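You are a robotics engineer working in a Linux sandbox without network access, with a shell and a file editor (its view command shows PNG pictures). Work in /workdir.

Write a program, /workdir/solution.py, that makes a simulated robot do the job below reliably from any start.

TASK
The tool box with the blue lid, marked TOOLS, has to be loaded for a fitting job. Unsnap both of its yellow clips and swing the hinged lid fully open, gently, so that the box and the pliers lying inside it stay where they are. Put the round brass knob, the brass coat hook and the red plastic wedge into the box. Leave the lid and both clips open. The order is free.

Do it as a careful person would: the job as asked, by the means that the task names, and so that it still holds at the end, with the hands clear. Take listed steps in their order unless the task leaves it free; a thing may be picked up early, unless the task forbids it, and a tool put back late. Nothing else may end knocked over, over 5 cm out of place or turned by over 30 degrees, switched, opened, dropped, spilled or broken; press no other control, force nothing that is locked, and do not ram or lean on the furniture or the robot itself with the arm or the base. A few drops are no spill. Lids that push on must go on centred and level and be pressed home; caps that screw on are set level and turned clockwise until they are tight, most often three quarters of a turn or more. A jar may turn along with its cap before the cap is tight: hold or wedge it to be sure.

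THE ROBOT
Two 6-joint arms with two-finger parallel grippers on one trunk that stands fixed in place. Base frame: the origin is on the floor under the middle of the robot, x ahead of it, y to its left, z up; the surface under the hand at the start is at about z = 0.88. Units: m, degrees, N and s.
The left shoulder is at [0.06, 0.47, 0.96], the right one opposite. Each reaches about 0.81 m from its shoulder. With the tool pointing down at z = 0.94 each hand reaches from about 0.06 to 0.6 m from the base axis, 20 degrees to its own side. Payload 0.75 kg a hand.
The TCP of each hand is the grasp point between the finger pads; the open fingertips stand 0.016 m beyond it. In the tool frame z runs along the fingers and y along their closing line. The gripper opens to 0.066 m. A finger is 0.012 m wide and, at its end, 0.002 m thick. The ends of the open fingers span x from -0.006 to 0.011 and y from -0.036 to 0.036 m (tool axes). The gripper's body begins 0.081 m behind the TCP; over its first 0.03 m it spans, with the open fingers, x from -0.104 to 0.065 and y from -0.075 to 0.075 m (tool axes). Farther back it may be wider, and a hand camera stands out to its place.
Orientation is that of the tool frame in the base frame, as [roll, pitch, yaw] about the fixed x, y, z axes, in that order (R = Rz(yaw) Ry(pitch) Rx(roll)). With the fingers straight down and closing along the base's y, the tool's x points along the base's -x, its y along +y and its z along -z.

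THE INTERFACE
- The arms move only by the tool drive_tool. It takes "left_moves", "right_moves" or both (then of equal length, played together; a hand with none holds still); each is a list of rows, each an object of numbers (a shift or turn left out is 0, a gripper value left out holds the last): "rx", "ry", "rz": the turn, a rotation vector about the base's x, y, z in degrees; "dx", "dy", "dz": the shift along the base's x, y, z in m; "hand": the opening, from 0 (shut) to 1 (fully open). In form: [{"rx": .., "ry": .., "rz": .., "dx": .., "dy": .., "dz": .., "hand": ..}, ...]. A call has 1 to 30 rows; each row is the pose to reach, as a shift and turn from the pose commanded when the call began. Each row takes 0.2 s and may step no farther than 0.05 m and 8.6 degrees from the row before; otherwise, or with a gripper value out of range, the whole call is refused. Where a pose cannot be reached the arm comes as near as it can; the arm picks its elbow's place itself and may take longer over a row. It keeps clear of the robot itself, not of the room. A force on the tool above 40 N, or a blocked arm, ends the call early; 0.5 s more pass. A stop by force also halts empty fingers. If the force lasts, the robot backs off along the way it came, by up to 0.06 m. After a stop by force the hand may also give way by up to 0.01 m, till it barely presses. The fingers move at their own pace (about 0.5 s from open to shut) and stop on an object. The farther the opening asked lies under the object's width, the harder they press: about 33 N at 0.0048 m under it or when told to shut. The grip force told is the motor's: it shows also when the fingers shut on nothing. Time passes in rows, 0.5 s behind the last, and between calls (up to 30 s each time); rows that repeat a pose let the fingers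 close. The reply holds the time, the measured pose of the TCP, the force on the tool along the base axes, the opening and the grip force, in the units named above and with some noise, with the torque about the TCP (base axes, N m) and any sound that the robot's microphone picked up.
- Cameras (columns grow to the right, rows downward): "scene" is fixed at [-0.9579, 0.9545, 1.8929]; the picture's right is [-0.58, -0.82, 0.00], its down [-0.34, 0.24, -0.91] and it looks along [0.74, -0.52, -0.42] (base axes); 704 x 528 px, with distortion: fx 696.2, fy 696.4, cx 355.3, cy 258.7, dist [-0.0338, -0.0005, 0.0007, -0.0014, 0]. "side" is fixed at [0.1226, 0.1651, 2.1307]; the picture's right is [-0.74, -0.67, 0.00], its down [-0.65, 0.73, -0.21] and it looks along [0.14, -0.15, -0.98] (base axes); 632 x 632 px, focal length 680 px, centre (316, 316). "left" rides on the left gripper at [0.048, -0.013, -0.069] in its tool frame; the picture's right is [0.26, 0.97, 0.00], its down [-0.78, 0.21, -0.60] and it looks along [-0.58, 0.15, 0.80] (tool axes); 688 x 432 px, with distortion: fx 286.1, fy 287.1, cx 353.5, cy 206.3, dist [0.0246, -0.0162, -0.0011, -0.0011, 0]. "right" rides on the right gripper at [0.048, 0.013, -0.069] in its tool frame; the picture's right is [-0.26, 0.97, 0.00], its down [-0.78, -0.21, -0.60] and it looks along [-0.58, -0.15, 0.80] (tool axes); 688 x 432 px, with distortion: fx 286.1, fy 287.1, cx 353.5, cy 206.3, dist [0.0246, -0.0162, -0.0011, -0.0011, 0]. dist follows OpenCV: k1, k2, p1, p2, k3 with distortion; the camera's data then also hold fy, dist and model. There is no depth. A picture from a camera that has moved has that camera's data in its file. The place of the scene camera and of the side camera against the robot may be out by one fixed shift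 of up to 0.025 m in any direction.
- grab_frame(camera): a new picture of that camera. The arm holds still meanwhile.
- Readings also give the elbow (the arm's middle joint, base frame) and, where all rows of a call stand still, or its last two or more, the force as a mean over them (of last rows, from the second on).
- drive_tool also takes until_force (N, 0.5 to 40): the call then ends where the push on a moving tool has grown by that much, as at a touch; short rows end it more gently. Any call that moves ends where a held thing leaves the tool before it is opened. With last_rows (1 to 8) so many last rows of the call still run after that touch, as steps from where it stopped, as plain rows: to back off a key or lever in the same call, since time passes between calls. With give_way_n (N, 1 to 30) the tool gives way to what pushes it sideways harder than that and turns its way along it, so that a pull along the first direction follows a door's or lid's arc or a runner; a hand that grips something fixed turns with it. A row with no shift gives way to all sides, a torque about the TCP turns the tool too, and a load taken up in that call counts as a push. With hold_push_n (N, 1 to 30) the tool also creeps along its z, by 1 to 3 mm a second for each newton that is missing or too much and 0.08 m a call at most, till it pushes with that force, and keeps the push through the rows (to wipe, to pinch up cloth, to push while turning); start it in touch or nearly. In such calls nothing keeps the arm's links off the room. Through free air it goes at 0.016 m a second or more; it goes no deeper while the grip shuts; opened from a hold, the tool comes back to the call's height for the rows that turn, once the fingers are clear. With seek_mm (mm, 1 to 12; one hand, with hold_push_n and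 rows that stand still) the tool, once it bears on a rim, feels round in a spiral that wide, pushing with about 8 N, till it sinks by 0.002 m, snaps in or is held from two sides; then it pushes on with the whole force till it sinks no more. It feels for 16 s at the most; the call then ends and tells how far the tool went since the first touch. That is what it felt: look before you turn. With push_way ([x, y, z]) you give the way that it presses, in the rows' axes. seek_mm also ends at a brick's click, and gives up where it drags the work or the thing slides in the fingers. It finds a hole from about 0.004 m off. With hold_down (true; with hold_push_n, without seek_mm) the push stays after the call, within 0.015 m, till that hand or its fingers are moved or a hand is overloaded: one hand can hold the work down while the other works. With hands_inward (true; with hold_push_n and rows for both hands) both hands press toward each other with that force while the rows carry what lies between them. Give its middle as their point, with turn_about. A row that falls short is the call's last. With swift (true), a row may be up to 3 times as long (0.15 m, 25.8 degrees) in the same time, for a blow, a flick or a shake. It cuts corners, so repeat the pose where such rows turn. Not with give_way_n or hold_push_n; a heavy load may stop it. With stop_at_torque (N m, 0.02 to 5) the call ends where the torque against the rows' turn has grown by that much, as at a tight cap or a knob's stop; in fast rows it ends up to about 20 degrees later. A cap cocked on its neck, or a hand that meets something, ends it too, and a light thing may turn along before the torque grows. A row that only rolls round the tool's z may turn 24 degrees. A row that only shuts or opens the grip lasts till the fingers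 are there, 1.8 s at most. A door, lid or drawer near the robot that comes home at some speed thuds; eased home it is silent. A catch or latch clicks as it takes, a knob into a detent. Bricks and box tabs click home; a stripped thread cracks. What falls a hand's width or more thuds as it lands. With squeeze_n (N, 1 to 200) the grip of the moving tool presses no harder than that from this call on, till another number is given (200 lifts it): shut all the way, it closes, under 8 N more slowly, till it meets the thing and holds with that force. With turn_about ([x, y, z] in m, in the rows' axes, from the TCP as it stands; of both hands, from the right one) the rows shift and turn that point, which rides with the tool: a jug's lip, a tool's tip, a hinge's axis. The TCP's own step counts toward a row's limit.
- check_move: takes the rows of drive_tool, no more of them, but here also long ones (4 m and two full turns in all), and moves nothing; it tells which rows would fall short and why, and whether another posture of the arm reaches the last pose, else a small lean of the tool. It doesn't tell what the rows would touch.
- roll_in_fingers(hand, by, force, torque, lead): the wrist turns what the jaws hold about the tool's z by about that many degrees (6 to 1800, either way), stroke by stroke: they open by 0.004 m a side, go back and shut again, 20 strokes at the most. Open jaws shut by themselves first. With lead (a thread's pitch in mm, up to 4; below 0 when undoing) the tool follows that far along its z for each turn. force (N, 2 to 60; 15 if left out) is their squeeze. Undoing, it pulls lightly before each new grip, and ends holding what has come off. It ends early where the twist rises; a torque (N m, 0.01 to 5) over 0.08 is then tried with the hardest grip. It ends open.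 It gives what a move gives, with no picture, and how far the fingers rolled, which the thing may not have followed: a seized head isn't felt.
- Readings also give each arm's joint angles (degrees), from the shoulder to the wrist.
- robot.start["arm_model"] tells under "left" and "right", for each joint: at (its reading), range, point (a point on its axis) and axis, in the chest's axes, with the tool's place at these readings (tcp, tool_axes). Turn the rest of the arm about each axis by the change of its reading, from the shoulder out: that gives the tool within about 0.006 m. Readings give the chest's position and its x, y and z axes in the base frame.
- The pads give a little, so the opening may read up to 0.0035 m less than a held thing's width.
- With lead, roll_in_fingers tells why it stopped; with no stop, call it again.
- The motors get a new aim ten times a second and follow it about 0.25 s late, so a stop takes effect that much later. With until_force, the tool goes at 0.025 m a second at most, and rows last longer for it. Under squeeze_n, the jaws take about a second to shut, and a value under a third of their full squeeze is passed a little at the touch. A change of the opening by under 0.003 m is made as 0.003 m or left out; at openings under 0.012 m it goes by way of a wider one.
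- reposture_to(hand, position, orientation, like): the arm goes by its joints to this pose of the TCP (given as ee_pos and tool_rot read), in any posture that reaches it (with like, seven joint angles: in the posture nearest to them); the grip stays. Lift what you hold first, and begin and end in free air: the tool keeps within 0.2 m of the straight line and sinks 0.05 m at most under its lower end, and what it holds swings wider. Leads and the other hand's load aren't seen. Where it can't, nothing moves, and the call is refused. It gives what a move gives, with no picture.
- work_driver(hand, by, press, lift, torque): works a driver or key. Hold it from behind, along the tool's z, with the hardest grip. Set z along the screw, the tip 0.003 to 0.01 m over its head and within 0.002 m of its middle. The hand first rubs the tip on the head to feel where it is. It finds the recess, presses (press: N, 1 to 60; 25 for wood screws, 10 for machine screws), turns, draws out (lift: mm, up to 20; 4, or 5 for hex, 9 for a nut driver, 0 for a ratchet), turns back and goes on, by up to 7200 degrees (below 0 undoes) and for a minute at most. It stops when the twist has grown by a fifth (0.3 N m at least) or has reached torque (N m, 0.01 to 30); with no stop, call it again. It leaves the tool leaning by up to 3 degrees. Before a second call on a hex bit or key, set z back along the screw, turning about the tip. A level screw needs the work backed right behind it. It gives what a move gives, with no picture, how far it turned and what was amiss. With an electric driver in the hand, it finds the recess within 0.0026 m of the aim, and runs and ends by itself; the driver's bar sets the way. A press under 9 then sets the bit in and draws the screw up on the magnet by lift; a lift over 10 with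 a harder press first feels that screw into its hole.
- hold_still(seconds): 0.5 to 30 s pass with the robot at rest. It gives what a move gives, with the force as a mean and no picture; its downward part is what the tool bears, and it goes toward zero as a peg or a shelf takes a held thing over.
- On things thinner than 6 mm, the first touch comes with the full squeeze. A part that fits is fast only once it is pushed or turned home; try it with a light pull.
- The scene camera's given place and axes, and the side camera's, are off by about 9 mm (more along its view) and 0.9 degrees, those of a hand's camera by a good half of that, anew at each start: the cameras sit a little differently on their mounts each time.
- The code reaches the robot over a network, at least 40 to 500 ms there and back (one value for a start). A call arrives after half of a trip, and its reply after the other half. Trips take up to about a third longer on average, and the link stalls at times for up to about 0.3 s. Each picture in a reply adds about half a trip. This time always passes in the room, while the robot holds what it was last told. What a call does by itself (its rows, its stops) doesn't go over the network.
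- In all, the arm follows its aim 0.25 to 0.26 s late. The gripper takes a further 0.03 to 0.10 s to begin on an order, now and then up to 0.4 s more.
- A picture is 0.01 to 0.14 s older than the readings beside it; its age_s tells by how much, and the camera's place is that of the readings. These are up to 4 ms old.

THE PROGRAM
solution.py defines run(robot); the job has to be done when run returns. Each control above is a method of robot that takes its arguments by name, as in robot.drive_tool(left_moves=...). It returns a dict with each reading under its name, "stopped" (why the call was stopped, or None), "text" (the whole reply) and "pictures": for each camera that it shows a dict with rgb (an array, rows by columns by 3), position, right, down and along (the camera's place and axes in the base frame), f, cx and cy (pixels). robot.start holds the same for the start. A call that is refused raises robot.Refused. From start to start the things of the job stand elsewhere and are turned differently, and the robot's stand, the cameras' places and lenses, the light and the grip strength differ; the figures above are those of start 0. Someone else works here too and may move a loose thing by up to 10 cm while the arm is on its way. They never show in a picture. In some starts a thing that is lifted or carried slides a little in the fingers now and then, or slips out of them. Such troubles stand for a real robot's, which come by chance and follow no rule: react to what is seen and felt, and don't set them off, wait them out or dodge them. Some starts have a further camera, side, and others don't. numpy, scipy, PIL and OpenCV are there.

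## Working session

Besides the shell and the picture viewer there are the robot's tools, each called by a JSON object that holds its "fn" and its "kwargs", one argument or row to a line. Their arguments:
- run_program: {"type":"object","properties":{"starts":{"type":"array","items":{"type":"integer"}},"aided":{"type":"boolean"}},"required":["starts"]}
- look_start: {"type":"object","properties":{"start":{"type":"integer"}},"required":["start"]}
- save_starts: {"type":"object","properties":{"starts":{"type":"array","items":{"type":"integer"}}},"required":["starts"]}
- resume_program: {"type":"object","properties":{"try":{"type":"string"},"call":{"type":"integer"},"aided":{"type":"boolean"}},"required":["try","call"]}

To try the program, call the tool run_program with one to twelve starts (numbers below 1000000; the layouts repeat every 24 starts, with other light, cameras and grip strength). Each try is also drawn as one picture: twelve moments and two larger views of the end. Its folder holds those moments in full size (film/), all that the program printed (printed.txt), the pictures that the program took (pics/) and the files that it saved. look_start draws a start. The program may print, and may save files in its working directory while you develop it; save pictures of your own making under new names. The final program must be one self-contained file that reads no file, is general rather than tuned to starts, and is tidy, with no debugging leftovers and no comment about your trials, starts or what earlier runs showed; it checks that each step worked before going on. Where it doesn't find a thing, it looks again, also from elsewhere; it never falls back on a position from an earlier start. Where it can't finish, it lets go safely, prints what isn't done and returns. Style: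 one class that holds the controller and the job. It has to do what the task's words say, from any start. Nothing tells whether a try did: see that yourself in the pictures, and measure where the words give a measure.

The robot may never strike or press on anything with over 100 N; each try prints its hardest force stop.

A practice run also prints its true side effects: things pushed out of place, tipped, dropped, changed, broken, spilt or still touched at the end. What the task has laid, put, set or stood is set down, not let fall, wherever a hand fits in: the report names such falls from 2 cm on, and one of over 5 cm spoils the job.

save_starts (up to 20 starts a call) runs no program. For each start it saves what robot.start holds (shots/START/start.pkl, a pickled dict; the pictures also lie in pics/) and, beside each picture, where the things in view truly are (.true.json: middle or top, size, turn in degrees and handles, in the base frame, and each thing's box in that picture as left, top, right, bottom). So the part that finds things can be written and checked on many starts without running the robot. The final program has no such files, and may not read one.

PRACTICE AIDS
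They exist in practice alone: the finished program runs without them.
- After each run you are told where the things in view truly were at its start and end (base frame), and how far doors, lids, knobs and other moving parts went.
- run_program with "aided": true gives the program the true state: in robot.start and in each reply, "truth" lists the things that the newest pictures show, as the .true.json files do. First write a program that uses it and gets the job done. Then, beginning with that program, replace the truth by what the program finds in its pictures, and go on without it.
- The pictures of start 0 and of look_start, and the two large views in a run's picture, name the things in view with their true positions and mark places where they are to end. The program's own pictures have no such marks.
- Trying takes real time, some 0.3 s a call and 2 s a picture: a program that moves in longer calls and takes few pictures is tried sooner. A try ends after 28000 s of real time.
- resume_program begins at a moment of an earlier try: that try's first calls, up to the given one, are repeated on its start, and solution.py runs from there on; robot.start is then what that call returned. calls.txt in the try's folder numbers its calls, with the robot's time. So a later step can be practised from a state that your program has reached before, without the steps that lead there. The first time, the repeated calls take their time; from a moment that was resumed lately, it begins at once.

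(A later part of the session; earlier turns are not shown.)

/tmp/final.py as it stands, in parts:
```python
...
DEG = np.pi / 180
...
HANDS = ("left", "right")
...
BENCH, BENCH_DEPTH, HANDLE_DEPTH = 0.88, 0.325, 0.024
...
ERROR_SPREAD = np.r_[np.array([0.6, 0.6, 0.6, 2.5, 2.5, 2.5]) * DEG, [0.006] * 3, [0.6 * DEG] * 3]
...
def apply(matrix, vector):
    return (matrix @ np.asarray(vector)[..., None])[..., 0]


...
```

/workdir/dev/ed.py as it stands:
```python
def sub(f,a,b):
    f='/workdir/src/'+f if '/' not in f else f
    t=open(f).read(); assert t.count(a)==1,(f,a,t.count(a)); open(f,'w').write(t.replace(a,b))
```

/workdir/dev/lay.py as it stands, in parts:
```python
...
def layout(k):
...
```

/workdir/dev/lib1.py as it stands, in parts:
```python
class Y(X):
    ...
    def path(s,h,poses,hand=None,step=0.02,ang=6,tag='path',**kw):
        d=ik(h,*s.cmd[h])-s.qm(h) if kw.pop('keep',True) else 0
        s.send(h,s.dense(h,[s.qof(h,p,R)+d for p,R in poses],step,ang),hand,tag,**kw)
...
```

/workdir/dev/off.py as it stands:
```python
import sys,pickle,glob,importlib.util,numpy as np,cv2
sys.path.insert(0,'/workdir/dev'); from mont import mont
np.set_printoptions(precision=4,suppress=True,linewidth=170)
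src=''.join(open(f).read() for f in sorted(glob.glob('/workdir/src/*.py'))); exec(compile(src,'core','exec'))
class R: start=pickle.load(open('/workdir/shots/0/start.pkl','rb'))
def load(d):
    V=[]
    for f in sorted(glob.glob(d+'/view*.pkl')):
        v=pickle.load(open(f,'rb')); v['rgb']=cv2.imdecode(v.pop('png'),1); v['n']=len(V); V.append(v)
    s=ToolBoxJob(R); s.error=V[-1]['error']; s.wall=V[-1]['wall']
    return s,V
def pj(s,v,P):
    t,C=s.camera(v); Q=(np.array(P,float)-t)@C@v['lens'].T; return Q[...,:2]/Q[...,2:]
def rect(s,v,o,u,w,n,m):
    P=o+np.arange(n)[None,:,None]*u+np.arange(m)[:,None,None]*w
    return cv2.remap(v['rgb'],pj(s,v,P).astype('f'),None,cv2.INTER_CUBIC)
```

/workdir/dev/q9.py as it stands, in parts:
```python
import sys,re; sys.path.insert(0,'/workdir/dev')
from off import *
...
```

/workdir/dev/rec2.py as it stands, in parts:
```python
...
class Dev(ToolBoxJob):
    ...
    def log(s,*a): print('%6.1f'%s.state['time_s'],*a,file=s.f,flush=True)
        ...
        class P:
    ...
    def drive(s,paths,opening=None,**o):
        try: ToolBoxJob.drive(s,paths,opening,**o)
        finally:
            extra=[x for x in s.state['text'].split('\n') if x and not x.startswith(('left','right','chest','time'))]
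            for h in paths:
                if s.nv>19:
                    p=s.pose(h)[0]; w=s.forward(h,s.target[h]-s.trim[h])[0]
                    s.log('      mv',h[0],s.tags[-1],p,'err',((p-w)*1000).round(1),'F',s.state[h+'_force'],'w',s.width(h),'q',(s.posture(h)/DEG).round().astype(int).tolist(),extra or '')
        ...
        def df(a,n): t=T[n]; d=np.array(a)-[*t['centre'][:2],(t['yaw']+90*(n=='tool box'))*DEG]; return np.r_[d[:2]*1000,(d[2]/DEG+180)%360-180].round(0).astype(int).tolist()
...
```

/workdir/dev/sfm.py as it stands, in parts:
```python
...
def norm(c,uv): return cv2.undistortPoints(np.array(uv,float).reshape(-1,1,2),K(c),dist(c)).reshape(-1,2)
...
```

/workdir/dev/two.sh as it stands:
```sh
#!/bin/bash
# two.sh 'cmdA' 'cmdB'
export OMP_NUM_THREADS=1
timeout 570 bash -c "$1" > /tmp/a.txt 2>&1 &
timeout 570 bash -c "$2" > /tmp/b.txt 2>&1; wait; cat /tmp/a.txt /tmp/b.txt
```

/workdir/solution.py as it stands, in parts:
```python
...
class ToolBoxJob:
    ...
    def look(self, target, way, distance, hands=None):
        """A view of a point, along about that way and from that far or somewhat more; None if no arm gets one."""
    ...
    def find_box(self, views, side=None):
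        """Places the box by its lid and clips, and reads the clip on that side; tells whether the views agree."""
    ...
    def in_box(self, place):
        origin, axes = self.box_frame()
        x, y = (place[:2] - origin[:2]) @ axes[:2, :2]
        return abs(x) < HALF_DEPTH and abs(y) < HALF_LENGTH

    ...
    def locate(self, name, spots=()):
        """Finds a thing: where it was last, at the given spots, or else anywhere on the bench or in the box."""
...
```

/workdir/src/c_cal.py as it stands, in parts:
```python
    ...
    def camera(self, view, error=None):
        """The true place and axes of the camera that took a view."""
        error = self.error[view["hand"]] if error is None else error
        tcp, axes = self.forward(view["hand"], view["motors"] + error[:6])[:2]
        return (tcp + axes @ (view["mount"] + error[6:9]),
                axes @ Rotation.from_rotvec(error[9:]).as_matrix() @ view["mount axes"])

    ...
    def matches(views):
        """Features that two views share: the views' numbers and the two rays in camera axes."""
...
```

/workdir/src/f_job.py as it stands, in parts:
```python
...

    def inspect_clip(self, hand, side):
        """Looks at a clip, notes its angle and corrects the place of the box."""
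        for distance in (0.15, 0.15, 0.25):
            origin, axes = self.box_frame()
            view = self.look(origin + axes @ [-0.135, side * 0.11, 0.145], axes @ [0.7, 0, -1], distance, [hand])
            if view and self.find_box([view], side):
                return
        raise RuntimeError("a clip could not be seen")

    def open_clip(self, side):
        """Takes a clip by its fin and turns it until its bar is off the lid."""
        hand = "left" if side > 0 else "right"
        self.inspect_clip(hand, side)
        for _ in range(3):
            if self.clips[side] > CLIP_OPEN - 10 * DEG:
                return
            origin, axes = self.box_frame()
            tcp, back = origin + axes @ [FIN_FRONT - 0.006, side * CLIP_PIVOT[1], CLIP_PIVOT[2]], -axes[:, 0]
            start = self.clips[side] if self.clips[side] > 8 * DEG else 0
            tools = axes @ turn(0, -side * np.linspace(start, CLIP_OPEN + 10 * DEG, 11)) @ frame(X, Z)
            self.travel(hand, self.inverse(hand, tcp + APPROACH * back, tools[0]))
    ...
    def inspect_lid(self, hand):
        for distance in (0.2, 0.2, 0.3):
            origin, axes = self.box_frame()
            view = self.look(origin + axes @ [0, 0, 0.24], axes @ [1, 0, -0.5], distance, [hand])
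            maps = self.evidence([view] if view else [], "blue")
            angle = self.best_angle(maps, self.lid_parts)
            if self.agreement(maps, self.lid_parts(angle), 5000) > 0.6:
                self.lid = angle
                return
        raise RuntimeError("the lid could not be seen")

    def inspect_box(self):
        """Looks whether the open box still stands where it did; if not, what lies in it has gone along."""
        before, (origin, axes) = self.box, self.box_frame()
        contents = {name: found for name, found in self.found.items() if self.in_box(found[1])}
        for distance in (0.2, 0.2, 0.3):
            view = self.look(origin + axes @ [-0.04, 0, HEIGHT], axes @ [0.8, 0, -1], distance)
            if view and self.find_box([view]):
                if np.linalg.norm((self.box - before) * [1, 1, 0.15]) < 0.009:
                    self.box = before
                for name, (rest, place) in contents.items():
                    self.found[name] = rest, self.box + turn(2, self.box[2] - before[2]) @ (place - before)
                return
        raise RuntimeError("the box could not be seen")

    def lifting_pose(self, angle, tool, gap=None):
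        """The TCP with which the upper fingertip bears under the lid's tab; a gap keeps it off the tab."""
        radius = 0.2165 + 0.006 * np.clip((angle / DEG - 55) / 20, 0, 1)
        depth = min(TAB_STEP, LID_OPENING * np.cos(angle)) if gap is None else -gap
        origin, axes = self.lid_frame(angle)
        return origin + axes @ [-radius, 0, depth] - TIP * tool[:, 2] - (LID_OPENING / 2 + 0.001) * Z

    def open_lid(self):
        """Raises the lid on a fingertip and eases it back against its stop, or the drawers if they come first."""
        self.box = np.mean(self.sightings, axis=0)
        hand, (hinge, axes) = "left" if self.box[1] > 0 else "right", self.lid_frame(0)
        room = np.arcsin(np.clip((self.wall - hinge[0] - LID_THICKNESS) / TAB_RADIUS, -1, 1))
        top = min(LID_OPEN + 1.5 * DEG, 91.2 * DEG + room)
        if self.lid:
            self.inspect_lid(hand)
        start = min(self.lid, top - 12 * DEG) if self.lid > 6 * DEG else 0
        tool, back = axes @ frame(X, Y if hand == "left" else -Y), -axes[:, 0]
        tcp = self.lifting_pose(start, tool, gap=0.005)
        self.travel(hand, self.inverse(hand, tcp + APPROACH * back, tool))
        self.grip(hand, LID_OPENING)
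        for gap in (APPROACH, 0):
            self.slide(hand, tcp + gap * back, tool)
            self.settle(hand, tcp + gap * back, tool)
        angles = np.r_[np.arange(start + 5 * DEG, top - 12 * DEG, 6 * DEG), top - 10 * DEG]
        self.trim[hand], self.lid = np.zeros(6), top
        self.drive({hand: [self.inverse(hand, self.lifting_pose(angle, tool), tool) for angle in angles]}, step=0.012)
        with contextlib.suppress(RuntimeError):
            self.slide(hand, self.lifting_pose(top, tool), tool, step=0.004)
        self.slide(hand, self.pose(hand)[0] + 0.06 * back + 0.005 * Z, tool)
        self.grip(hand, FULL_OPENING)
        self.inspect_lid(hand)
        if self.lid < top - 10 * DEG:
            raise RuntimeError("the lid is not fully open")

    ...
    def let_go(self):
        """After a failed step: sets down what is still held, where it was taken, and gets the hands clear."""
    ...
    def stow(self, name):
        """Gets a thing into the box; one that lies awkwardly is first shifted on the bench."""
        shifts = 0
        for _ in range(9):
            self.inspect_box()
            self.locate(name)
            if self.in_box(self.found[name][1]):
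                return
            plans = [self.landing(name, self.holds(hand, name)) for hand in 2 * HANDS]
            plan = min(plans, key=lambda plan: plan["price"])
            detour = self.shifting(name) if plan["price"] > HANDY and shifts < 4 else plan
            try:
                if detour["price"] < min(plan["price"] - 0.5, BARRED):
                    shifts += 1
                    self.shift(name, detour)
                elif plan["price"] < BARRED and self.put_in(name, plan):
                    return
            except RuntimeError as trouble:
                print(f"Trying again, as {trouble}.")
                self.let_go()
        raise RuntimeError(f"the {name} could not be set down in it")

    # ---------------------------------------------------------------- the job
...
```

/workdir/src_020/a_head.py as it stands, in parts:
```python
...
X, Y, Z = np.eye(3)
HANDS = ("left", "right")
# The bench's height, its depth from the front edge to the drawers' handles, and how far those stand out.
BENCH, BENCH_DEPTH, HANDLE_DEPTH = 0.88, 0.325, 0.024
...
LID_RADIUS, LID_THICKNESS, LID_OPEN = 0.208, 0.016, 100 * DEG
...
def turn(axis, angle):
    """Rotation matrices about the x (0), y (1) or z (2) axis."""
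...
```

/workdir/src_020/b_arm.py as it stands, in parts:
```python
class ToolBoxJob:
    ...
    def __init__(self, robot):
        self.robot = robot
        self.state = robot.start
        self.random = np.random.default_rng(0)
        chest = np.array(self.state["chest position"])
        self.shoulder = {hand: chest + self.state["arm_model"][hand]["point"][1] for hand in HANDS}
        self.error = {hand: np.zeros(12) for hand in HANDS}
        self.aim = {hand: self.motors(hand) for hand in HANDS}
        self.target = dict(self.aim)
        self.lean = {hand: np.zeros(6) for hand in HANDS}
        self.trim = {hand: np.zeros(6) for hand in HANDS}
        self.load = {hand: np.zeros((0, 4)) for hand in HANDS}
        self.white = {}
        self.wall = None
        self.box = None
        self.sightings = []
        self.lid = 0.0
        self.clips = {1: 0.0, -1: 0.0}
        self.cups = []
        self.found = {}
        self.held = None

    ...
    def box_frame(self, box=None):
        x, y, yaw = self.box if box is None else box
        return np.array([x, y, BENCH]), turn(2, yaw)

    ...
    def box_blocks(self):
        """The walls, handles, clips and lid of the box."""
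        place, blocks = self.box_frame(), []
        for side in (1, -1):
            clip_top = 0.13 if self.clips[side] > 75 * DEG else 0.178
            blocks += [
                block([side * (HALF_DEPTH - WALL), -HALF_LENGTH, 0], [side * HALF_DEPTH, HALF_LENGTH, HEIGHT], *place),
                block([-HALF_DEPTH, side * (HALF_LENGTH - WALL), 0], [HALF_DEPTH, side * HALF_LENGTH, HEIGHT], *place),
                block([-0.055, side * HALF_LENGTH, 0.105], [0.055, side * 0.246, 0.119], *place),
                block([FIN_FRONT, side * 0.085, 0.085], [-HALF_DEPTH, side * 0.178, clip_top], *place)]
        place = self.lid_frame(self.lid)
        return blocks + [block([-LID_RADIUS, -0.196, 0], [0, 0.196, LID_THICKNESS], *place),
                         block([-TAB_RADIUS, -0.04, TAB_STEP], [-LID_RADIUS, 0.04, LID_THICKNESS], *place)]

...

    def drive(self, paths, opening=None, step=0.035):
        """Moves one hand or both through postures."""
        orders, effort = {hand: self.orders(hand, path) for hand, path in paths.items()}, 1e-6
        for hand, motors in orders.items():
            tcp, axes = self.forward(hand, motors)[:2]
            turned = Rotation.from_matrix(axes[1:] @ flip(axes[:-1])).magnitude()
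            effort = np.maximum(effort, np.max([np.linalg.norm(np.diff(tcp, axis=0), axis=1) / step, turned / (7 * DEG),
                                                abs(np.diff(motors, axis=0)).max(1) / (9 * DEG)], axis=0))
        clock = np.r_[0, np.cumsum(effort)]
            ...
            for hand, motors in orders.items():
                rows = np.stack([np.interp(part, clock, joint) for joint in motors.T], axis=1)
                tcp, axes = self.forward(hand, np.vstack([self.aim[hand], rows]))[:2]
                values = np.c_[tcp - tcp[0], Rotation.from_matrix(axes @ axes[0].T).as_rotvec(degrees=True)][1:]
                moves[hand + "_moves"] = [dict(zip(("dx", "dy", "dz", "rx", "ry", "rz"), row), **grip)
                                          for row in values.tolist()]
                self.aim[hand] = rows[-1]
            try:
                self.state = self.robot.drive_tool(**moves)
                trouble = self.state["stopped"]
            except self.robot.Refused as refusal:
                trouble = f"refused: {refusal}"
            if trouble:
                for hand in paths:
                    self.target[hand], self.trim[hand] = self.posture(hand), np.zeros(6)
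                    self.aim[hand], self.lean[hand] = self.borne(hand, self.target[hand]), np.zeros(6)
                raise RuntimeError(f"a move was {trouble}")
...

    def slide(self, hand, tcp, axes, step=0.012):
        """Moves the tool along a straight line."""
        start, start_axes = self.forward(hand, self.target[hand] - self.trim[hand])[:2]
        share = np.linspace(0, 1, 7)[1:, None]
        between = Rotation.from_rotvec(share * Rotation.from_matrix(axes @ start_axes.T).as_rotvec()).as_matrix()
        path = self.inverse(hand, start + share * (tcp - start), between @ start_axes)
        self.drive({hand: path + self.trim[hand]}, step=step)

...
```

```bash
cd /workdir; grep "mv . open_lid" runs/021_start58/log.txt | tail -5 | cut -c1-130; for d in runs/022_start324 runs/022_start351 runs/022_start309; do grep "mv . open_lid" $d/log.txt | tail -4 | head -2| cut -c1-130; done; python3 - <<'E'
import sys; sys.path.insert(0,'dev')
from p1 import *
for d in sorted(glob.glob('runs/02[012]_*')):
    v=pickle.load(open(sorted(glob.glob(d+'/view*.pkl'))[-1],'rb')); k=int(d.split('start')[1])%24
    from lay import layout
    s,T=layout(k); print(k,round(((v['wall']-v['box'][0])-(s.wall-s.box[0]))*1000,1),end=' | ')
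E
```

```text
 144.4       mv r open_lid [ 0.3835 -0.2029  1.0189] err [ 1.  -0.5 -0.1] F [-6.6, -10.7, 2.9] w 0.0301 q [65, 8, 132, -110, 74, 5
 151.3       mv r open_lid [ 0.5621 -0.2005  1.2408] err [-0.9  0.4 -2.9] F [-14.9, -10.2, -8.4] w 0.0301 q [41, 8, 83, -91, 40, -
 153.8       mv r open_lid [ 0.5939 -0.1999  1.2449] err [-2.5  0.7 -1.6] F [-28.0, -14.8, -10.3] w 0.0306 q [38, 13, 75, -87, 37,
 155.9       mv r open_lid [ 0.5372 -0.1959  1.2433] err [ 3.3  4.5 -6.6] F [15.1, 11.2, 5.8] w 0.0301 q [44, 5, 86, -91, 43, -2] 
 157.1       mv r open_lid [ 0.5365 -0.1963  1.2437] err [ 2.6  4.1 -6.2] F [14.6, 12.4, 4.4] w 0.0659 q [44, 5, 86, -91, 43, -2] 
 147.4       mv r open_lid [ 0.493  -0.1279  1.2461] err [-1.1 -0.1 -0.3] F [-11.6, -12.9, -7.0] w 0.0299 q [55, 10, 79, -89, 55, 
 150.0       mv r open_lid [ 0.5265 -0.1271  1.2416] err [-1.1  0.4 -1.6] F [-13.2, -12.9, -8.1] w 0.03 q [52, 14, 74, -88, 51, -2
 135.3       mv l open_lid [0.5027 0.0877 1.2458] err [-1.9 -1.4 -0.6] F [-12.8, 17.6, -9.2] w 0.0299 q [-57, 18, 67, 86, 57, 6] 
 137.7       mv l open_lid [0.5366 0.0881 1.2427] err [-1.4 -1.  -0.7] F [-14.2, 17.7, -9.7] w 0.0299 q [-54, 23, 61, 85, 54, 8] 
 135.1       mv l open_lid [0.5061 0.0949 1.2454] err [-1.2 -1.  -1. ] F [-12.3, 15.0, -8.4] w 0.0295 q [-57, 18, 68, 87, 57, 5] 
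 137.8       mv l open_lid [0.5396 0.0947 1.2431] err [-1.1 -1.4 -0.3] F [-17.8, 17.6, -8.8] w 0.03 q [-53, 22, 62, 85, 54, 8] 
16 -3.9 | 0 3.9 | 11 -1.9 | 17 -2.5 | 18 3.5 | 23 1.6 | 5 -4.1 | 14 1.0 | 8 -1.0 | 9 -3.2 | 13 -2.8 | 19 -1.7 | 21 -3.9 | 22 0.8 | 2 -2.7 | 4 -3.2 | 6 -3.5 | 10 -7.8 | 1 -1.8 | 3 -2.0 | 21 -4.8 | 3 -0.6 | 7 -2.2 | 12 16.8 | 20 -1.8 | 15 5.8 | 
```

```bash
cd /workdir; cat > dev/r9.py <<'E'
from lay import *
import re
src2=open('/workdir/src/c_cal.py').read()
for d in sorted(sum((glob.glob(f'runs/{p}_*') for p in sys.argv[2:]),[]))[int(sys.argv[1])::2]:
    k=int(d.split('start')[1])%24; t,T=layout(k); s,V=load(d); v=V[20]
    z={h:(v['error'][h]/ERROR_SPREAD) for h in HANDS}
    pairs,rays=s.matches(V[:20]); places,axes=map(np.array,zip(*(s.camera(w) for w in V[:20])))
    (a,b),base=apply(axes[pairs],rays),places[pairs[1]]-places[pairs[0]]; n=np.cross(a,b)
    miss=(n*base).sum(1)/np.sqrt((np.cross(a,base)**2+np.cross(b,base)**2).sum(1)+1e-9)
    dep=np.array([(np.cross(base,r)*n).sum(1)/((n**2).sum(1)+1e-9) for r in(b,a)]); P=places[pairs[0]]+dep[0][:,None]*a
    good=(dep.min(0)>0.1)&(dep.max(0)<1)&(P[:,2]>BENCH-0.1)&(abs(miss)<0.21*DEG)
    hd=np.array([w['hand']=='left' for w in V[:20]])[pairs]
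    low=good&(P[:,2]<BENCH+0.02)&(P[:,0]<s.wall-0.02)&(P[:,0]>0.25)&(abs(P[:,2]-BENCH)<0.03)
    print(d[5:].ljust(16),'n',len(miss),good.sum(),'LL/RR/LR',(good&hd.all(0)).sum(),(good&~hd.any(0)).sum(),(good&(hd[0]!=hd[1])).sum(),'box',df(v['box'],t.box),'wall %.0f'%((s.wall-t.wall)*1000),'bench',low.sum(),'%.1f'%(np.median(P[low,2]-BENCH)*1000) if low.any() else '','|z|',[round(float(np.linalg.norm(z[h])),1) for h in HANDS],flush=True)
E
dev/two.sh 'python3 dev/r9.py 0 020 021 022' 'python3 dev/r9.py 1 020 021 022'
```

```text
020_start1000    n 7101 1451 LL/RR/LR 515 706 230 box [2.5 5.  0.5] wall -1 bench 36 4.3 |z| [2.0, 2.0]
020_start2003    n 8365 1613 LL/RR/LR 634 756 223 box [-0.5 -4.5 -0.8] wall -2 bench 37 6.2 |z| [2.0, 2.2]
020_start4242    n 6679 1309 LL/RR/LR 547 492 270 box [-1.  -1.  -0.1] wall 1 bench 29 -5.0 |z| [4.0, 2.6]
020_start77      n 7328 1474 LL/RR/LR 513 735 226 box [ 1.  -3.  -0.4] wall -2 bench 29 3.6 |z| [1.4, 1.0]
021_start104     n 7617 1462 LL/RR/LR 555 642 265 box [ 4.5 -2.5 -0.2] wall 3 bench 11 2.2 |z| [1.7, 2.8]
021_start157     n 7687 1452 LL/RR/LR 569 611 272 box [ 2.5 -0.5  0.1] wall 0 bench 59 4.0 |z| [2.2, 2.0]
021_start213     n 6970 1503 LL/RR/LR 575 734 194 box [ 2.5 -2.  -0.5] wall 0 bench 82 3.1 |z| [2.1, 4.0]
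021_start242     n 6297 1178 LL/RR/LR 392 555 231 box [ 0.  -1.  -0.4] wall -2 bench 14 4.5 |z| [4.0, 2.2]
021_start294     n 7451 1534 LL/RR/LR 591 647 296 box [ 5.5 -0.5  0.1] wall 4 bench 29 1.8 |z| [3.8, 2.0]
021_start73      n 8286 1558 LL/RR/LR 614 772 172 box [-1. -7. -1.] wall -3 bench 47 2.3 |z| [2.5, 2.5]
022_start309     n 6766 1330 LL/RR/LR 517 568 245 box [ 2.5 -2.5 -0.5] wall 0 bench 75 4.7 |z| [1.6, 3.9]
022_start319     n 7733 1600 LL/RR/LR 606 775 219 box [ 5.5 -0.5  0.1] wall 3 bench 71 2.0 |z| [2.1, 3.6]
022_start332     n 7882 1366 LL/RR/LR 531 640 195 box [ 1.5 -4.   0. ] wall -1 bench 12 -0.3 |z| [2.0, 3.0]
020_start123456  n 7451 1342 LL/RR/LR 386 758 198 box [-5.5  6.   0.8] wall -3 bench 72 0.1 |z| [2.3, 1.6]
020_start31337   n 7520 1472 LL/RR/LR 524 687 261 box [ 3.5 -1.   0. ] wall 1 bench 34 2.0 |z| [2.9, 2.3]
020_start500015  n 7873 1642 LL/RR/LR 522 867 253 box [-3.   4.   0.5] wall -2 bench 47 0.0 |z| [1.9, 2.6]
020_start999998  n 6640 1314 LL/RR/LR 477 640 197 box [-3.5 -3.  -0.5] wall -3 bench 41 -2.5 |z| [2.4, 2.3]
021_start129     n 7393 1424 LL/RR/LR 546 708 170 box [-6.5  1.5  0.2] wall -10 bench 25 4.9 |z| [2.9, 3.0]
021_start187     n 7719 1522 LL/RR/LR 647 640 235 box [-3.5  1.   0.2] wall -6 bench 54 1.8 |z| [3.1, 2.4]
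021_start238     n 7520 1615 LL/RR/LR 469 837 309 box [-6.5  2.   0.1] wall -6 bench 42 -2.2 |z| [2.3, 1.7]
021_start268     n 6573 1245 LL/RR/LR 398 647 200 box [1.  2.  0.1] wall -1 bench 42 3.3 |z| [2.5, 1.4]
021_start58      n 7023 1429 LL/RR/LR 533 650 246 box [ 2.  -0.5 -0.1] wall -2 bench 38 3.1 |z| [2.9, 2.1]
021_start99      n 7038 1337 LL/RR/LR 439 768 130 box [ 1.  -3.  -0.2] wall -1 bench 48 -3.1 |z| [2.0, 4.9]
022_start315     n 6981 1390 LL/RR/LR 641 608 141 box [ 0.5 -1.5 -0.1] wall -1 bench 11 -1.6 |z| [2.1, 3.9]
022_start324     n 7499 1525 LL/RR/LR 584 693 248 box [-6.  -5.5  0. ] wall -2 bench 37 -3.9 |z| [2.9, 2.6]
022_start351     n 6933 1389 LL/RR/LR 380 819 190 box [-0.5  3.   0.1] wall -3 bench 70 3.6 |z| [2.6, 1.7]
```

```bash
cd /workdir; python3 - <<'E'
import sys,re; sys.path.insert(0,'/workdir/dev')
from ed import sub
s=open('src/f_job.py').read()
a=s.index('    def inspect_box(self)'); b=s.index('    def lifting_pose(self')
s=s[:a]+'''    def inspect_box(self):
        """Finds the open box anew, as it may have been pushed; what lies in it has gone along."""
        before, contents = self.box, {name: found for name, found in self.found.items() if self.in_box(found[1])}
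        for distance in (0.15, 0.2, 0.25):
            views = [view for side in SIDES if (view := self.view_clip(side, distance))]
            if self.find_box(views):
                for name, (rest, place) in contents.items():
                    self.found[name] = rest, self.box + turn(2, self.box[2] - before[2]) @ (place - before)
                return
        raise RuntimeError("the box could not be seen")

'''+s[b:]
open('src/f_job.py','w').write(s)
sub('f_job.py','''    def inspect_clip(self, hand, side):
        """Looks at a clip, notes its angle and corrects the place of the box."""
        for distance in (0.15, 0.15, 0.25):
            origin, axes = self.box_frame()
            view = self.look(origin + axes @ [-0.135, side * 0.11, 0.145], axes @ [0.7, 0, -1], distance, [hand])
''','''    def view_clip(self, side, distance):
        origin, axes = self.box_frame()
        return self.look(origin + axes @ [-0.135, side * 0.11, 0.145], axes @ [0.7, 0, -1], distance, [SIDES[side]])

    def inspect_clip(self, side):
        """Looks at a clip, notes its angle and corrects the place of the box."""
        for distance in (0.15, 0.15, 0.25):
            view = self.view_clip(side, distance)
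''')
s=open('src/f_job.py').read().replace('self.inspect_clip(hand, side)','self.inspect_clip(side)').replace('''hand = "left" if side > 0 else "right"''','hand = SIDES[side]'); open('src/f_job.py','w').write(s)
sub('a_head.py','''HANDS = ("left", "right")
''','''HANDS, SIDES = ("left", "right"), {1: "left", -1: "right"}
''')
sub('f_job.py','''            self.inspect_box()
            self.locate(name)
''','''            self.locate(name)
''')
sub('f_job.py','''                print(f"Trying again, as {trouble}.")
                self.let_go()
''','''                print(f"Trying again, as {trouble}.")
                self.let_go()
                self.inspect_box()
''')
sub('f_job.py','''                self.lid = angle
''','''                self.lid = min(angle, LID_OPEN)
''')
sub('f_job.py','''self.slide(hand, self.lifting_pose(top, tool), tool, step=0.004)''','''self.slide(hand, self.lifting_pose(top, tool), tool, step=0.002, until_force=12)''')
sub('b_arm.py','def drive(self, paths, opening=None, step=0.035):','def drive(self, paths, opening=None, step=0.035, **stops):')
sub('b_arm.py','self.robot.drive_tool(**moves)','self.robot.drive_tool(**moves, **stops)')
sub('b_arm.py','def slide(self, hand, tcp, axes, step=0.012):','def slide(self, hand, tcp, axes, step=0.012, **stops):')
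sub('b_arm.py','self.drive({hand: path + self.trim[hand]}, step=step)','self.drive({hand: path + self.trim[hand]}, step=step, **stops)')
sub('b_arm.py','''self.clips = {1: 0.0, -1: 0.0}''','''self.clips = dict.fromkeys(SIDES, 0.0)''')
sub('b_arm.py','''        for side in (1, -1):
            clip_top''','''        for side in SIDES:
            clip_top''')
E
cat > dev/inj2.py <<'E'

# test of inspect_box: believe the box elsewhere, look again
_stow=Dev.stow
def stow(s,name):
    rng=np.random.default_rng(int(s.state['time_s']*10)); true=s.box.copy(); keep=dict(s.found)
    for size in (0.017,0.06):
        a=rng.uniform(0,7); d=np.r_[-size*abs(np.cos(a)),size*np.sin(a),rng.normal(0,size*1.5)]
        s.box=true+d; s.sightings=[s.box]
        s.found={n:(r,s.box+turn(2,d[2])@(p-true)) if n=='pliers' else (r,p) for n,(r,p) in keep.items()}
        try: s.inspect_box(); s.log('TEST',(d*[1000,1000,57]).round(),'->',((s.box-true)*[1000,1000,57]).round(),((s.found['pliers'][1]-keep['pliers'][1])*[1000,1000,57]).round())
        except RuntimeError as e: s.log('TEST',(d*[1000,1000,57]).round(),'FAILED',e)
        s.box=true; s.found=dict(keep)
Dev.stow=stow
E
cat src/*.py dev/rec2.py dev/inj2.py > solution.py; python3 -c "import solution"
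```

```text
(no output)
```

{"fn": "run_program", "kwargs": {
  "starts": [10,34,324],
  "aided": true
}}

```text
start 10: the program ran to its end; ended at 253 s after 124 calls; force stops 0; side effects: none; picture: runs/023_start10/film.png
truly, at the start (base frame, m): tool box left latch middle [0.386, -0.08, 1.006], turned to 0.0 degrees (shut 0.0, open 90.0); tool box right latch middle [0.386, -0.32, 1.006], turned to 0.0 degrees (shut 0.0, open 90.0); tool box lid middle [0.503, -0.2, 1.048], turned to -0.0 degrees (shut 0.0, open 100.0); cabinet knob middle [0.441, -0.534, 0.892], turned -91.0 degrees; tool box middle [0.505, -0.2, 0.96], turned -90.0 degrees; coat hook middle [0.351, 0.111, 0.887], turned 25.0 degrees; levelling wedge middle [0.592, -0.609, 0.887], turned 78.0 degrees; screw cup middle [0.465, 0.36, 0.92], turned -90.0 degrees; parts cup middle [0.42, -0.76, 0.92], turned -90.0 degrees; large shelf pin middle [0.665, -0.346, 1.324], turned 97.0 degrees; small angle bracket drawer middle [0.717, -0.486, 1.1], slid to 0.0 (shut 0.0, open 0.111); tiny wire connector drawer middle [0.717, 0.374, 1.202], slid to 0.0 (shut 0.0, open 0.111); tiny metric fluted dowel drawer middle [0.717, 0.374, 1.1], slid to 0.0 (shut 0.0, open 0.111); small metric wall anchor drawer middle [0.717, -0.486, 1.034], slid to -0.0 (shut 0.0, open 0.111); large angle bracket drawer middle [0.717, -0.582, 1.1], slid to 0.0 (shut 0.0, open 0.111); large inch fluted dowel drawer middle [0.717, -0.344, 1.202], slid to -0.0 (shut 0.0, open 0.111)
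truly, at the end (base frame, m): tool box left latch middle [0.387, -0.073, 1.0], turned to 90.0 degrees (shut 0.0, open 90.0); tool box right latch middle [0.387, -0.325, 1.0], turned to 90.0 degrees (shut 0.0, open 90.0); tool box lid middle [0.618, -0.199, 1.146], turned to 90.0 degrees (shut 0.0, open 100.0); cabinet knob middle [0.441, -0.534, 0.892], turned -91.0 degrees; tool box middle [0.506, -0.199, 0.96], turned -90.0 degrees; coat hook middle [0.351, 0.111, 0.887], turned 25.0 degrees; levelling wedge middle [0.592, -0.609, 0.887], turned 78.0 degrees; screw cup middle [0.465, 0.36, 0.92], turned -90.0 degrees; parts cup middle [0.42, -0.76, 0.92], turned -90.0 degrees; large shelf pin middle [0.665, -0.346, 1.324], turned 97.0 degrees; small angle bracket drawer middle [0.717, -0.486, 1.1], slid to 0.0 (shut 0.0, open 0.111); tiny wire connector drawer middle [0.717, 0.374, 1.202], slid to 0.0 (shut 0.0, open 0.111); tiny metric fluted dowel drawer middle [0.717, 0.374, 1.1], slid to 0.0 (shut 0.0, open 0.111); small metric wall anchor drawer middle [0.717, -0.486, 1.034], slid to -0.0 (shut 0.0, open 0.111); large angle bracket drawer middle [0.717, -0.582, 1.1], slid to 0.0 (shut 0.0, open 0.111); large inch fluted dowel drawer middle [0.717, -0.344, 1.202], slid to -0.0 (shut 0.0, open 0.111)
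truly, parts that move: tool box left latch turns from 0 (shut) to 90 (open) degrees: 0 at the start, 0 to 90 on the way, 90 at the end; tool box right latch turns from 0 (shut) to 90 (open) degrees: 0 at the start, 0 to 90 on the way, 90 at the end; tool box lid turns from 0 (shut) to 100 (open) degrees: -0 at the start, -0 to 90 on the way, 90 at the end; small angle bracket drawer slides from 0 (shut) to 111 (open) mm: 0 at the start, 0 to 0 on the way, 0 at the end; tiny wire connector drawer slides from 0 (shut) to 111 (open) mm: 0 at the start, 0 to 0 on the way, 0 at the end; tiny metric fluted dowel drawer slides from 0 (shut) to 111 (open) mm: 0 at the start, 0 to 0 on the way, 0 at the end; small metric wall anchor drawer slides from 0 (shut) to 111 (open) mm: -0 at the start, -0 to -0 on the way, -0 at the end; large angle bracket drawer slides from 0 (shut) to 111 (open) mm: 0 at the start, 0 to 0 on the way, 0 at the end
The box is open and loaded.

start 34: the program ran to its end; ended at 245 s after 123 calls; force stops 0; side effects: none; picture: runs/023_start34/film.png
truly, at the start (base frame, m): tool box left latch middle [0.386, -0.08, 1.006], turned to 0.0 degrees (shut 0.0, open 90.0); tool box right latch middle [0.386, -0.32, 1.006], turned to 0.0 degrees (shut 0.0, open 90.0); tool box lid middle [0.503, -0.2, 1.048], turned to -0.0 degrees (shut 0.0, open 100.0); cabinet knob middle [0.441, -0.534, 0.892], turned -91.0 degrees; tool box middle [0.505, -0.2, 0.96], turned -90.0 degrees; coat hook middle [0.351, 0.111, 0.887], turned 25.0 degrees; levelling wedge middle [0.592, -0.609, 0.887], turned 78.0 degrees; screw cup middle [0.465, 0.36, 0.92], turned -90.0 degrees; tiny bed bolt middle [0.667, -0.353, 1.092], turned 86.0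 degrees; parts cup middle [0.42, -0.76, 0.92], turned -90.0 degrees; small angle bracket drawer middle [0.717, -0.486, 1.1], slid to 0.0 (shut 0.0, open 0.111); tiny wire connector drawer middle [0.717, 0.374, 1.202], slid to 0.0 (shut 0.0, open 0.111); tiny metric fluted dowel drawer middle [0.717, 0.374, 1.1], slid to 0.0 (shut 0.0, open 0.111); small metric wall anchor drawer middle [0.717, -0.486, 1.034], slid to -0.0 (shut 0.0, open 0.111); large angle bracket drawer middle [0.717, -0.582, 1.1], slid to 0.0 (shut 0.0, open 0.111); large inch fluted dowel drawer middle [0.717, -0.344, 1.202], slid to -0.0 (shut 0.0, open 0.111)
truly, at the end (base frame, m): tool box left latch middle [0.387, -0.073, 1.0], turned to 90.0 degrees (shut 0.0, open 90.0); tool box right latch middle [0.387, -0.325, 1.0], turned to 90.0 degrees (shut 0.0, open 90.0); tool box lid middle [0.618, -0.199, 1.146], turned to 90.0 degrees (shut 0.0, open 100.0); cabinet knob middle [0.441, -0.534, 0.892], turned -91.0 degrees; tool box middle [0.506, -0.199, 0.96], turned -90.0 degrees; coat hook middle [0.351, 0.111, 0.887], turned 25.0 degrees; levelling wedge middle [0.592, -0.609, 0.887], turned 78.0 degrees; screw cup middle [0.465, 0.36, 0.92], turned -90.0 degrees; tiny bed bolt middle [0.667, -0.353, 1.092], turned 86.0 degrees; parts cup middle [0.42, -0.76, 0.92], turned -90.0 degrees; small angle bracket drawer middle [0.717, -0.486, 1.1], slid to 0.0 (shut 0.0, open 0.111); tiny wire connector drawer middle [0.717, 0.374, 1.202], slid to 0.0 (shut 0.0, open 0.111); tiny metric fluted dowel drawer middle [0.717, 0.374, 1.1], slid to 0.0 (shut 0.0, open 0.111); small metric wall anchor drawer middle [0.717, -0.486, 1.034], slid to -0.0 (shut 0.0, open 0.111); large angle bracket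 drawer middle [0.717, -0.582, 1.1], slid to 0.0 (shut 0.0, open 0.111); large inch fluted dowel drawer middle [0.717, -0.344, 1.202], slid to -0.0 (shut 0.0, open 0.111)
truly, parts that move: tool box left latch turns from 0 (shut) to 90 (open) degrees: 0 at the start, 0 to 90 on the way, 90 at the end; tool box right latch turns from 0 (shut) to 90 (open) degrees: 0 at the start, 0 to 90 on the way, 90 at the end; tool box lid turns from 0 (shut) to 100 (open) degrees: -0 at the start, -0 to 90 on the way, 90 at the end; small angle bracket drawer slides from 0 (shut) to 111 (open) mm: 0 at the start, 0 to 0 on the way, 0 at the end; tiny wire connector drawer slides from 0 (shut) to 111 (open) mm: 0 at the start, 0 to 0 on the way, 0 at the end; tiny metric fluted dowel drawer slides from 0 (shut) to 111 (open) mm: 0 at the start, 0 to 0 on the way, 0 at the end; small metric wall anchor drawer slides from 0 (shut) to 111 (open) mm: -0 at the start, -0 to -0 on the way, -0 at the end; large angle bracket drawer slides from 0 (shut) to 111 (open) mm: 0 at the start, 0 to 0 on the way, 0 at the end
The box is open and loaded.

start 324: the program ran to its end; ended at 263 s after 130 calls; force stops 0; side effects: none; picture: runs/023_start324/film.png
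truly, at the start (base frame, m): tool box left latch middle [0.291, -0.004, 1.006], turned to 0.0 degrees (shut 0.0, open 90.0); tool box right latch middle [0.291, -0.244, 1.006], turned to 0.0 degrees (shut 0.0, open 90.0); tool box lid middle [0.408, -0.124, 1.048], turned to -0.0 degrees (shut 0.0, open 100.0); cabinet knob middle [0.31, -0.404, 0.892], turned -6.0 degrees; tool box middle [0.41, -0.124, 0.96], turned -90.0 degrees; coat hook middle [0.422, 0.301, 0.887], turned 81.0 degrees; levelling wedge middle [0.396, -0.486, 0.887], turned 26.0 degrees; screw cup middle [0.37, 0.436, 0.92], turned -90.0 degrees; parts cup middle [0.37, -0.61, 0.92], turned -90.0 degrees; large angle bracket middle [0.635, -0.415, 1.102], turned 9.0 degrees; small angle bracket middle [0.617, -0.316, 1.098], turned -86.0 degrees; small wire connector drawer middle [0.667, 0.428, 1.202], slid to 0.0 (shut 0.0, open 0.111); large angle bracket drawer middle [0.667, -0.432, 1.1], slid to 0.0 (shut 0.0, open 0.111); tiny wire connector drawer middle [0.667, 0.524, 1.202], slid to 0.0 (shut 0.0, open 0.111); small metric fluted dowel drawer middle [0.667, 0.428, 1.1], slid to 0.0 (shut 0.0, open 0.111); small metric wire connector drawer middle [0.667, -0.528, 1.1], slid to 0.0 (shut 0.0, open 0.111)
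truly, at the end (base frame, m): tool box left latch middle [0.292, 0.003, 1.0], turned to 90.0 degrees (shut 0.0, open 90.0); tool box right latch middle [0.292, -0.249, 1.0], turned to 90.0 degrees (shut 0.0, open 90.0); tool box lid middle [0.538, -0.124, 1.143], turned to 98.1 degrees (shut 0.0, open 100.0); cabinet knob middle [0.31, -0.404, 0.892], turned -6.0 degrees; tool box middle [0.411, -0.123, 0.96], turned -90.0 degrees; coat hook middle [0.422, 0.301, 0.887], turned 81.0 degrees; levelling wedge middle [0.396, -0.486, 0.887], turned 26.0 degrees; pliers middle [0.403, -0.124, 0.893], turned -90.0 degrees; screw cup middle [0.37, 0.436, 0.92], turned -90.0 degrees; parts cup middle [0.37, -0.61, 0.92], turned -90.0 degrees; large angle bracket middle [0.635, -0.415, 1.102], turned 9.0 degrees; small angle bracket middle [0.617, -0.316, 1.098], turned -86.0 degrees; large angle bracket drawer middle [0.667, -0.432, 1.1], slid to 0.0 (shut 0.0, open 0.111); small metric wire connector drawer middle [0.667, -0.528, 1.1], slid to 0.0 (shut 0.0, open 0.111); small wire connector drawer middle [0.667, 0.428, 1.202], slid to 0.0 (shut 0.0, open 0.111); tiny wire connector drawer middle [0.667, 0.524, 1.202], slid to 0.0 (shut 0.0, open 0.111)
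truly, parts that move: tool box left latch turns from 0 (shut) to 90 (open) degrees: 0 at the start, 0 to 90 on the way, 90 at the end; tool box right latch turns from 0 (shut) to 90 (open) degrees: 0 at the start, 0 to 90 on the way, 90 at the end; tool box lid turns from 0 (shut) to 100 (open) degrees: -0 at the start, -0 to 98.1 on the way, 98.1 at the end; small wire connector drawer slides from 0 (shut) to 111 (open) mm: 0 at the start, 0 to 0 on the way, 0 at the end; large angle bracket drawer slides from 0 (shut) to 111 (open) mm: 0 at the start, 0 to 0 on the way, 0 at the end; tiny wire connector drawer slides from 0 (shut) to 111 (open) mm: 0 at the start, 0 to 0 on the way, 0 at the end; small metric fluted dowel drawer slides from 0 (shut) to 111 (open) mm: 0 at the start, 0 to 0 on the way, 0 at the end; small metric wire connector drawer slides from 0 (shut) to 111 (open) mm: 0 at the start, 0 to 0 on the way, 0 at the end
The box is open and loaded.
```

```bash
cd /workdir; for d in runs/023_*; do echo $d; grep "mv . open_lid" $d/log.txt | tail -4 | head -3| cut -c1-330; grep " open_lid \[\]" $d/log.txt | cut -c1-110; grep "TEST\|find_box.*False" $d/log.txt; done
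```

```text
runs/023_start10
 139.6       mv r open_lid [ 0.5635 -0.197   1.2408] err [-0.8  1.1 -2.7] F [-15.4, -10.5, -7.9] w 0.0301 q [42, 9, 82, -90, 41, 1] 
 144.1       mv r open_lid [ 0.595  -0.197   1.2446] err [0. 0. 0.] F [-1.4, 0.3, 1.7] w 0.0302 q [39, 14, 74, -86, 38, -4] ["stopped in row 17 (right hand): the force on the tool changed by as much as was asked; the commanded pose now lies on the row's line, as far along as the tool got"]
 146.0       mv r open_lid [ 0.5377 -0.1939  1.2443] err [ 2.7  3.9 -5.3] F [14.8, 11.5, 5.0] w 0.03 q [44, 6, 86, -91, 44, 1] 
 149.4 open_lid []  box [ 0.513 -0.199  0.013] [7, 0, 1] ang [89, 88, 84] [90.0, 90.0, 90.0] wedg 0 [ 0.598 -0
 170.9 TEST [-15.   8.   1.] -> [-4.  2. -1.] [-3.  2. -1.]
 186.6 TEST [-59.  10.   8.] -> [-3.  0. -1.] [-3.  1. -1.]
 201.9 TEST [ -5. -16.  -0.] -> [-2.  1. -1.] [-2.  1. -1.]
 216.8 TEST [-48.  36.   0.] -> [-3.  1. -1.] [-3.  1. -1.]
 233.5 TEST [-15.  -8.   0.] -> [-3.  0. -1.] [-3.  1. -1.]
 249.1 TEST [-28.  53.  -4.] -> [-3.  1. -1.] [-3.  1. -1.]
runs/023_start324
 145.9       mv r open_lid [ 0.4933 -0.1294  1.2461] err [-1.  -0.6 -0.4] F [-12.2, -12.9, -7.1] w 0.0299 q [56, 10, 79, -89, 55, -1] 
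 150.1       mv r open_lid [ 0.5269 -0.1292  1.2425] err [-0.9 -0.2 -0.7] F [-13.0, -12.7, -8.2] w 0.0299 q [52, 14, 74, -88, 51, -2] 
 152.0       mv r open_lid [ 0.4685 -0.1234  1.2401] err [ 1.6  5.6 -7.4] F [12.4, 15.7, 5.8] w 0.03 q [59, 8, 83, -90, 58, 0] 
 155.9 open_lid []  box [ 0.401 -0.128 -0.004] [-10, -5, 0] ang [88, 89, 100] [90.0, 90.0, 98.1] wedg 0 [ 0.38
 175.0 TEST [-0. 17. -3.] -> [-1. -1. -0.] [-1. -1. -0.]
 192.1 TEST [-30. -52.   7.] -> [-0.  1. -0.] [-0.  1. -0.]
 209.7 TEST [-17.  -3.  -2.] -> [-0. -0. -0.] [-0. -0. -0.]
 225.5 TEST [-2. 60.  4.] -> [ 0.  2. -0.] [ 0.  2. -0.]
 241.8 TEST [-16.   7.  -2.] -> [-0.  2. -0.] [-0.  2. -0.]
 258.2 TEST [-60.  -6.  -3.] -> [-1.  1. -0.] [-1.  1. -0.]
runs/023_start34
 135.0       mv r open_lid [ 0.5625 -0.1984  1.2414] err [-0.9  0.  -2.5] F [-15.0, -9.3, -8.8] w 0.0302 q [41, 9, 82, -90, 40, 0] 
 139.0       mv r open_lid [ 0.595  -0.1978  1.2449] err [-1.9  0.2 -1.6] F [-25.9, -13.8, -10.7] w 0.0306 q [39, 14, 74, -86, 38, -4] 
 141.0       mv r open_lid [ 0.5384 -0.1936  1.2427] err [ 3.4  5.  -7.1] F [16.1, 12.1, 5.6] w 0.03 q [44, 6, 86, -91, 42, 1] 
 144.3 open_lid []  box [ 0.51  -0.199  0.013] [4, 0, 1] ang [92, 89, 87] [90.0, 90.0, 90.0] wedg 0 [ 0.597 -0
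 165.7 TEST [-6. 16.  0.] -> [-2. -1. -0.] [-2. -1. -0.]
 180.0 TEST [-0. 60. -3.] -> [-1. -1. -1.] [-1. -0. -1.]
 194.8 TEST [-14.  -9.  -2.] -> [-1.  1. -0.] [-1.  1. -0.]
 209.8 TEST [-53. -29.   0.] -> [-2. -0. -1.] [-2. -0. -1.]
 225.7 TEST [-17.   1.   1.] -> [-2. -1. -1.] [-2. -1. -1.]
 241.3 TEST [-58.  14.   0.] -> [-1.  0. -0.] [-1.  0. -0.]
```

```bash
cd /workdir; python3 - <<'E'
import pickle,glob
for d in sorted(glob.glob('runs/023_*')+glob.glob('runs/018_*')+glob.glob('runs/015_start10')):
    out=[];last=None
    for f in sorted(glob.glob(d+'/view*.pkl'))[19:28]:
        v=pickle.load(open(f,'rb')); T=v['truth']
        if 'tool box' not in T: continue
        c=T['tool box']['centre'][:2]; ang=[T.get('tool box '+n,{}).get('now') for n in('left latch','right latch','lid')]
        if (c,ang)!=last: out.append(f"{c[0]:.3f},{c[1]:.3f}@{'/'.join('%.0f'%a for a in ang)}")
        last=(c,ang)
    print(d[5:],*out)
E
```

```text
015_start10 0.505,-0.200@0/0/-0 0.505,-0.200@90/0/-0 0.506,-0.200@90/90/-0 0.506,-0.199@90/90/90
018_start24 0.410,0.110@0/0/-0 0.410,0.110@90/0/-0 0.411,0.112@90/90/-0 0.412,0.112@90/90/100
018_start26 0.410,-0.123@0/0/-0 0.410,-0.124@90/0/-0 0.411,-0.123@90/90/-0 0.412,-0.124@90/90/100
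018_start30 0.410,-0.057@0/0/-0 0.410,-0.057@90/0/-0 0.410,-0.057@90/90/-0 0.411,-0.057@90/90/100
018_start35 0.410,-0.099@0/0/-0 0.410,-0.098@90/0/-0 0.410,-0.098@90/90/-0 0.411,-0.098@90/90/100
018_start38 0.410,-0.061@0/0/-0 0.410,-0.061@90/0/-0 0.410,-0.062@90/90/-0 0.411,-0.062@90/90/100
018_start39 0.410,0.089@0/0/-0 0.410,0.088@90/0/-0 0.410,0.088@90/90/-0 0.410,0.088@90/90/100
018_start40 0.410,-0.138@0/0/-0 0.410,-0.138@90/0/-0 0.410,-0.137@90/90/-0 0.410,-0.137@90/90/100
018_start43 0.460,-0.123@0/0/-0 0.462,-0.128@90/0/-0 0.463,-0.127@90/90/-0 0.463,-0.127@90/90/100
023_start10 0.505,-0.200@0/0/-0 0.506,-0.201@90/0/-0 0.507,-0.200@90/90/-0 0.506,-0.199@90/90/90
023_start324 0.410,-0.124@0/0/-0 0.410,-0.125@90/0/-0 0.411,-0.123@90/90/-0 0.411,-0.123@90/90/98
023_start34 0.505,-0.200@0/0/-0 0.505,-0.200@90/0/-0 0.506,-0.199@90/90/-0 0.506,-0.199@90/90/90
```

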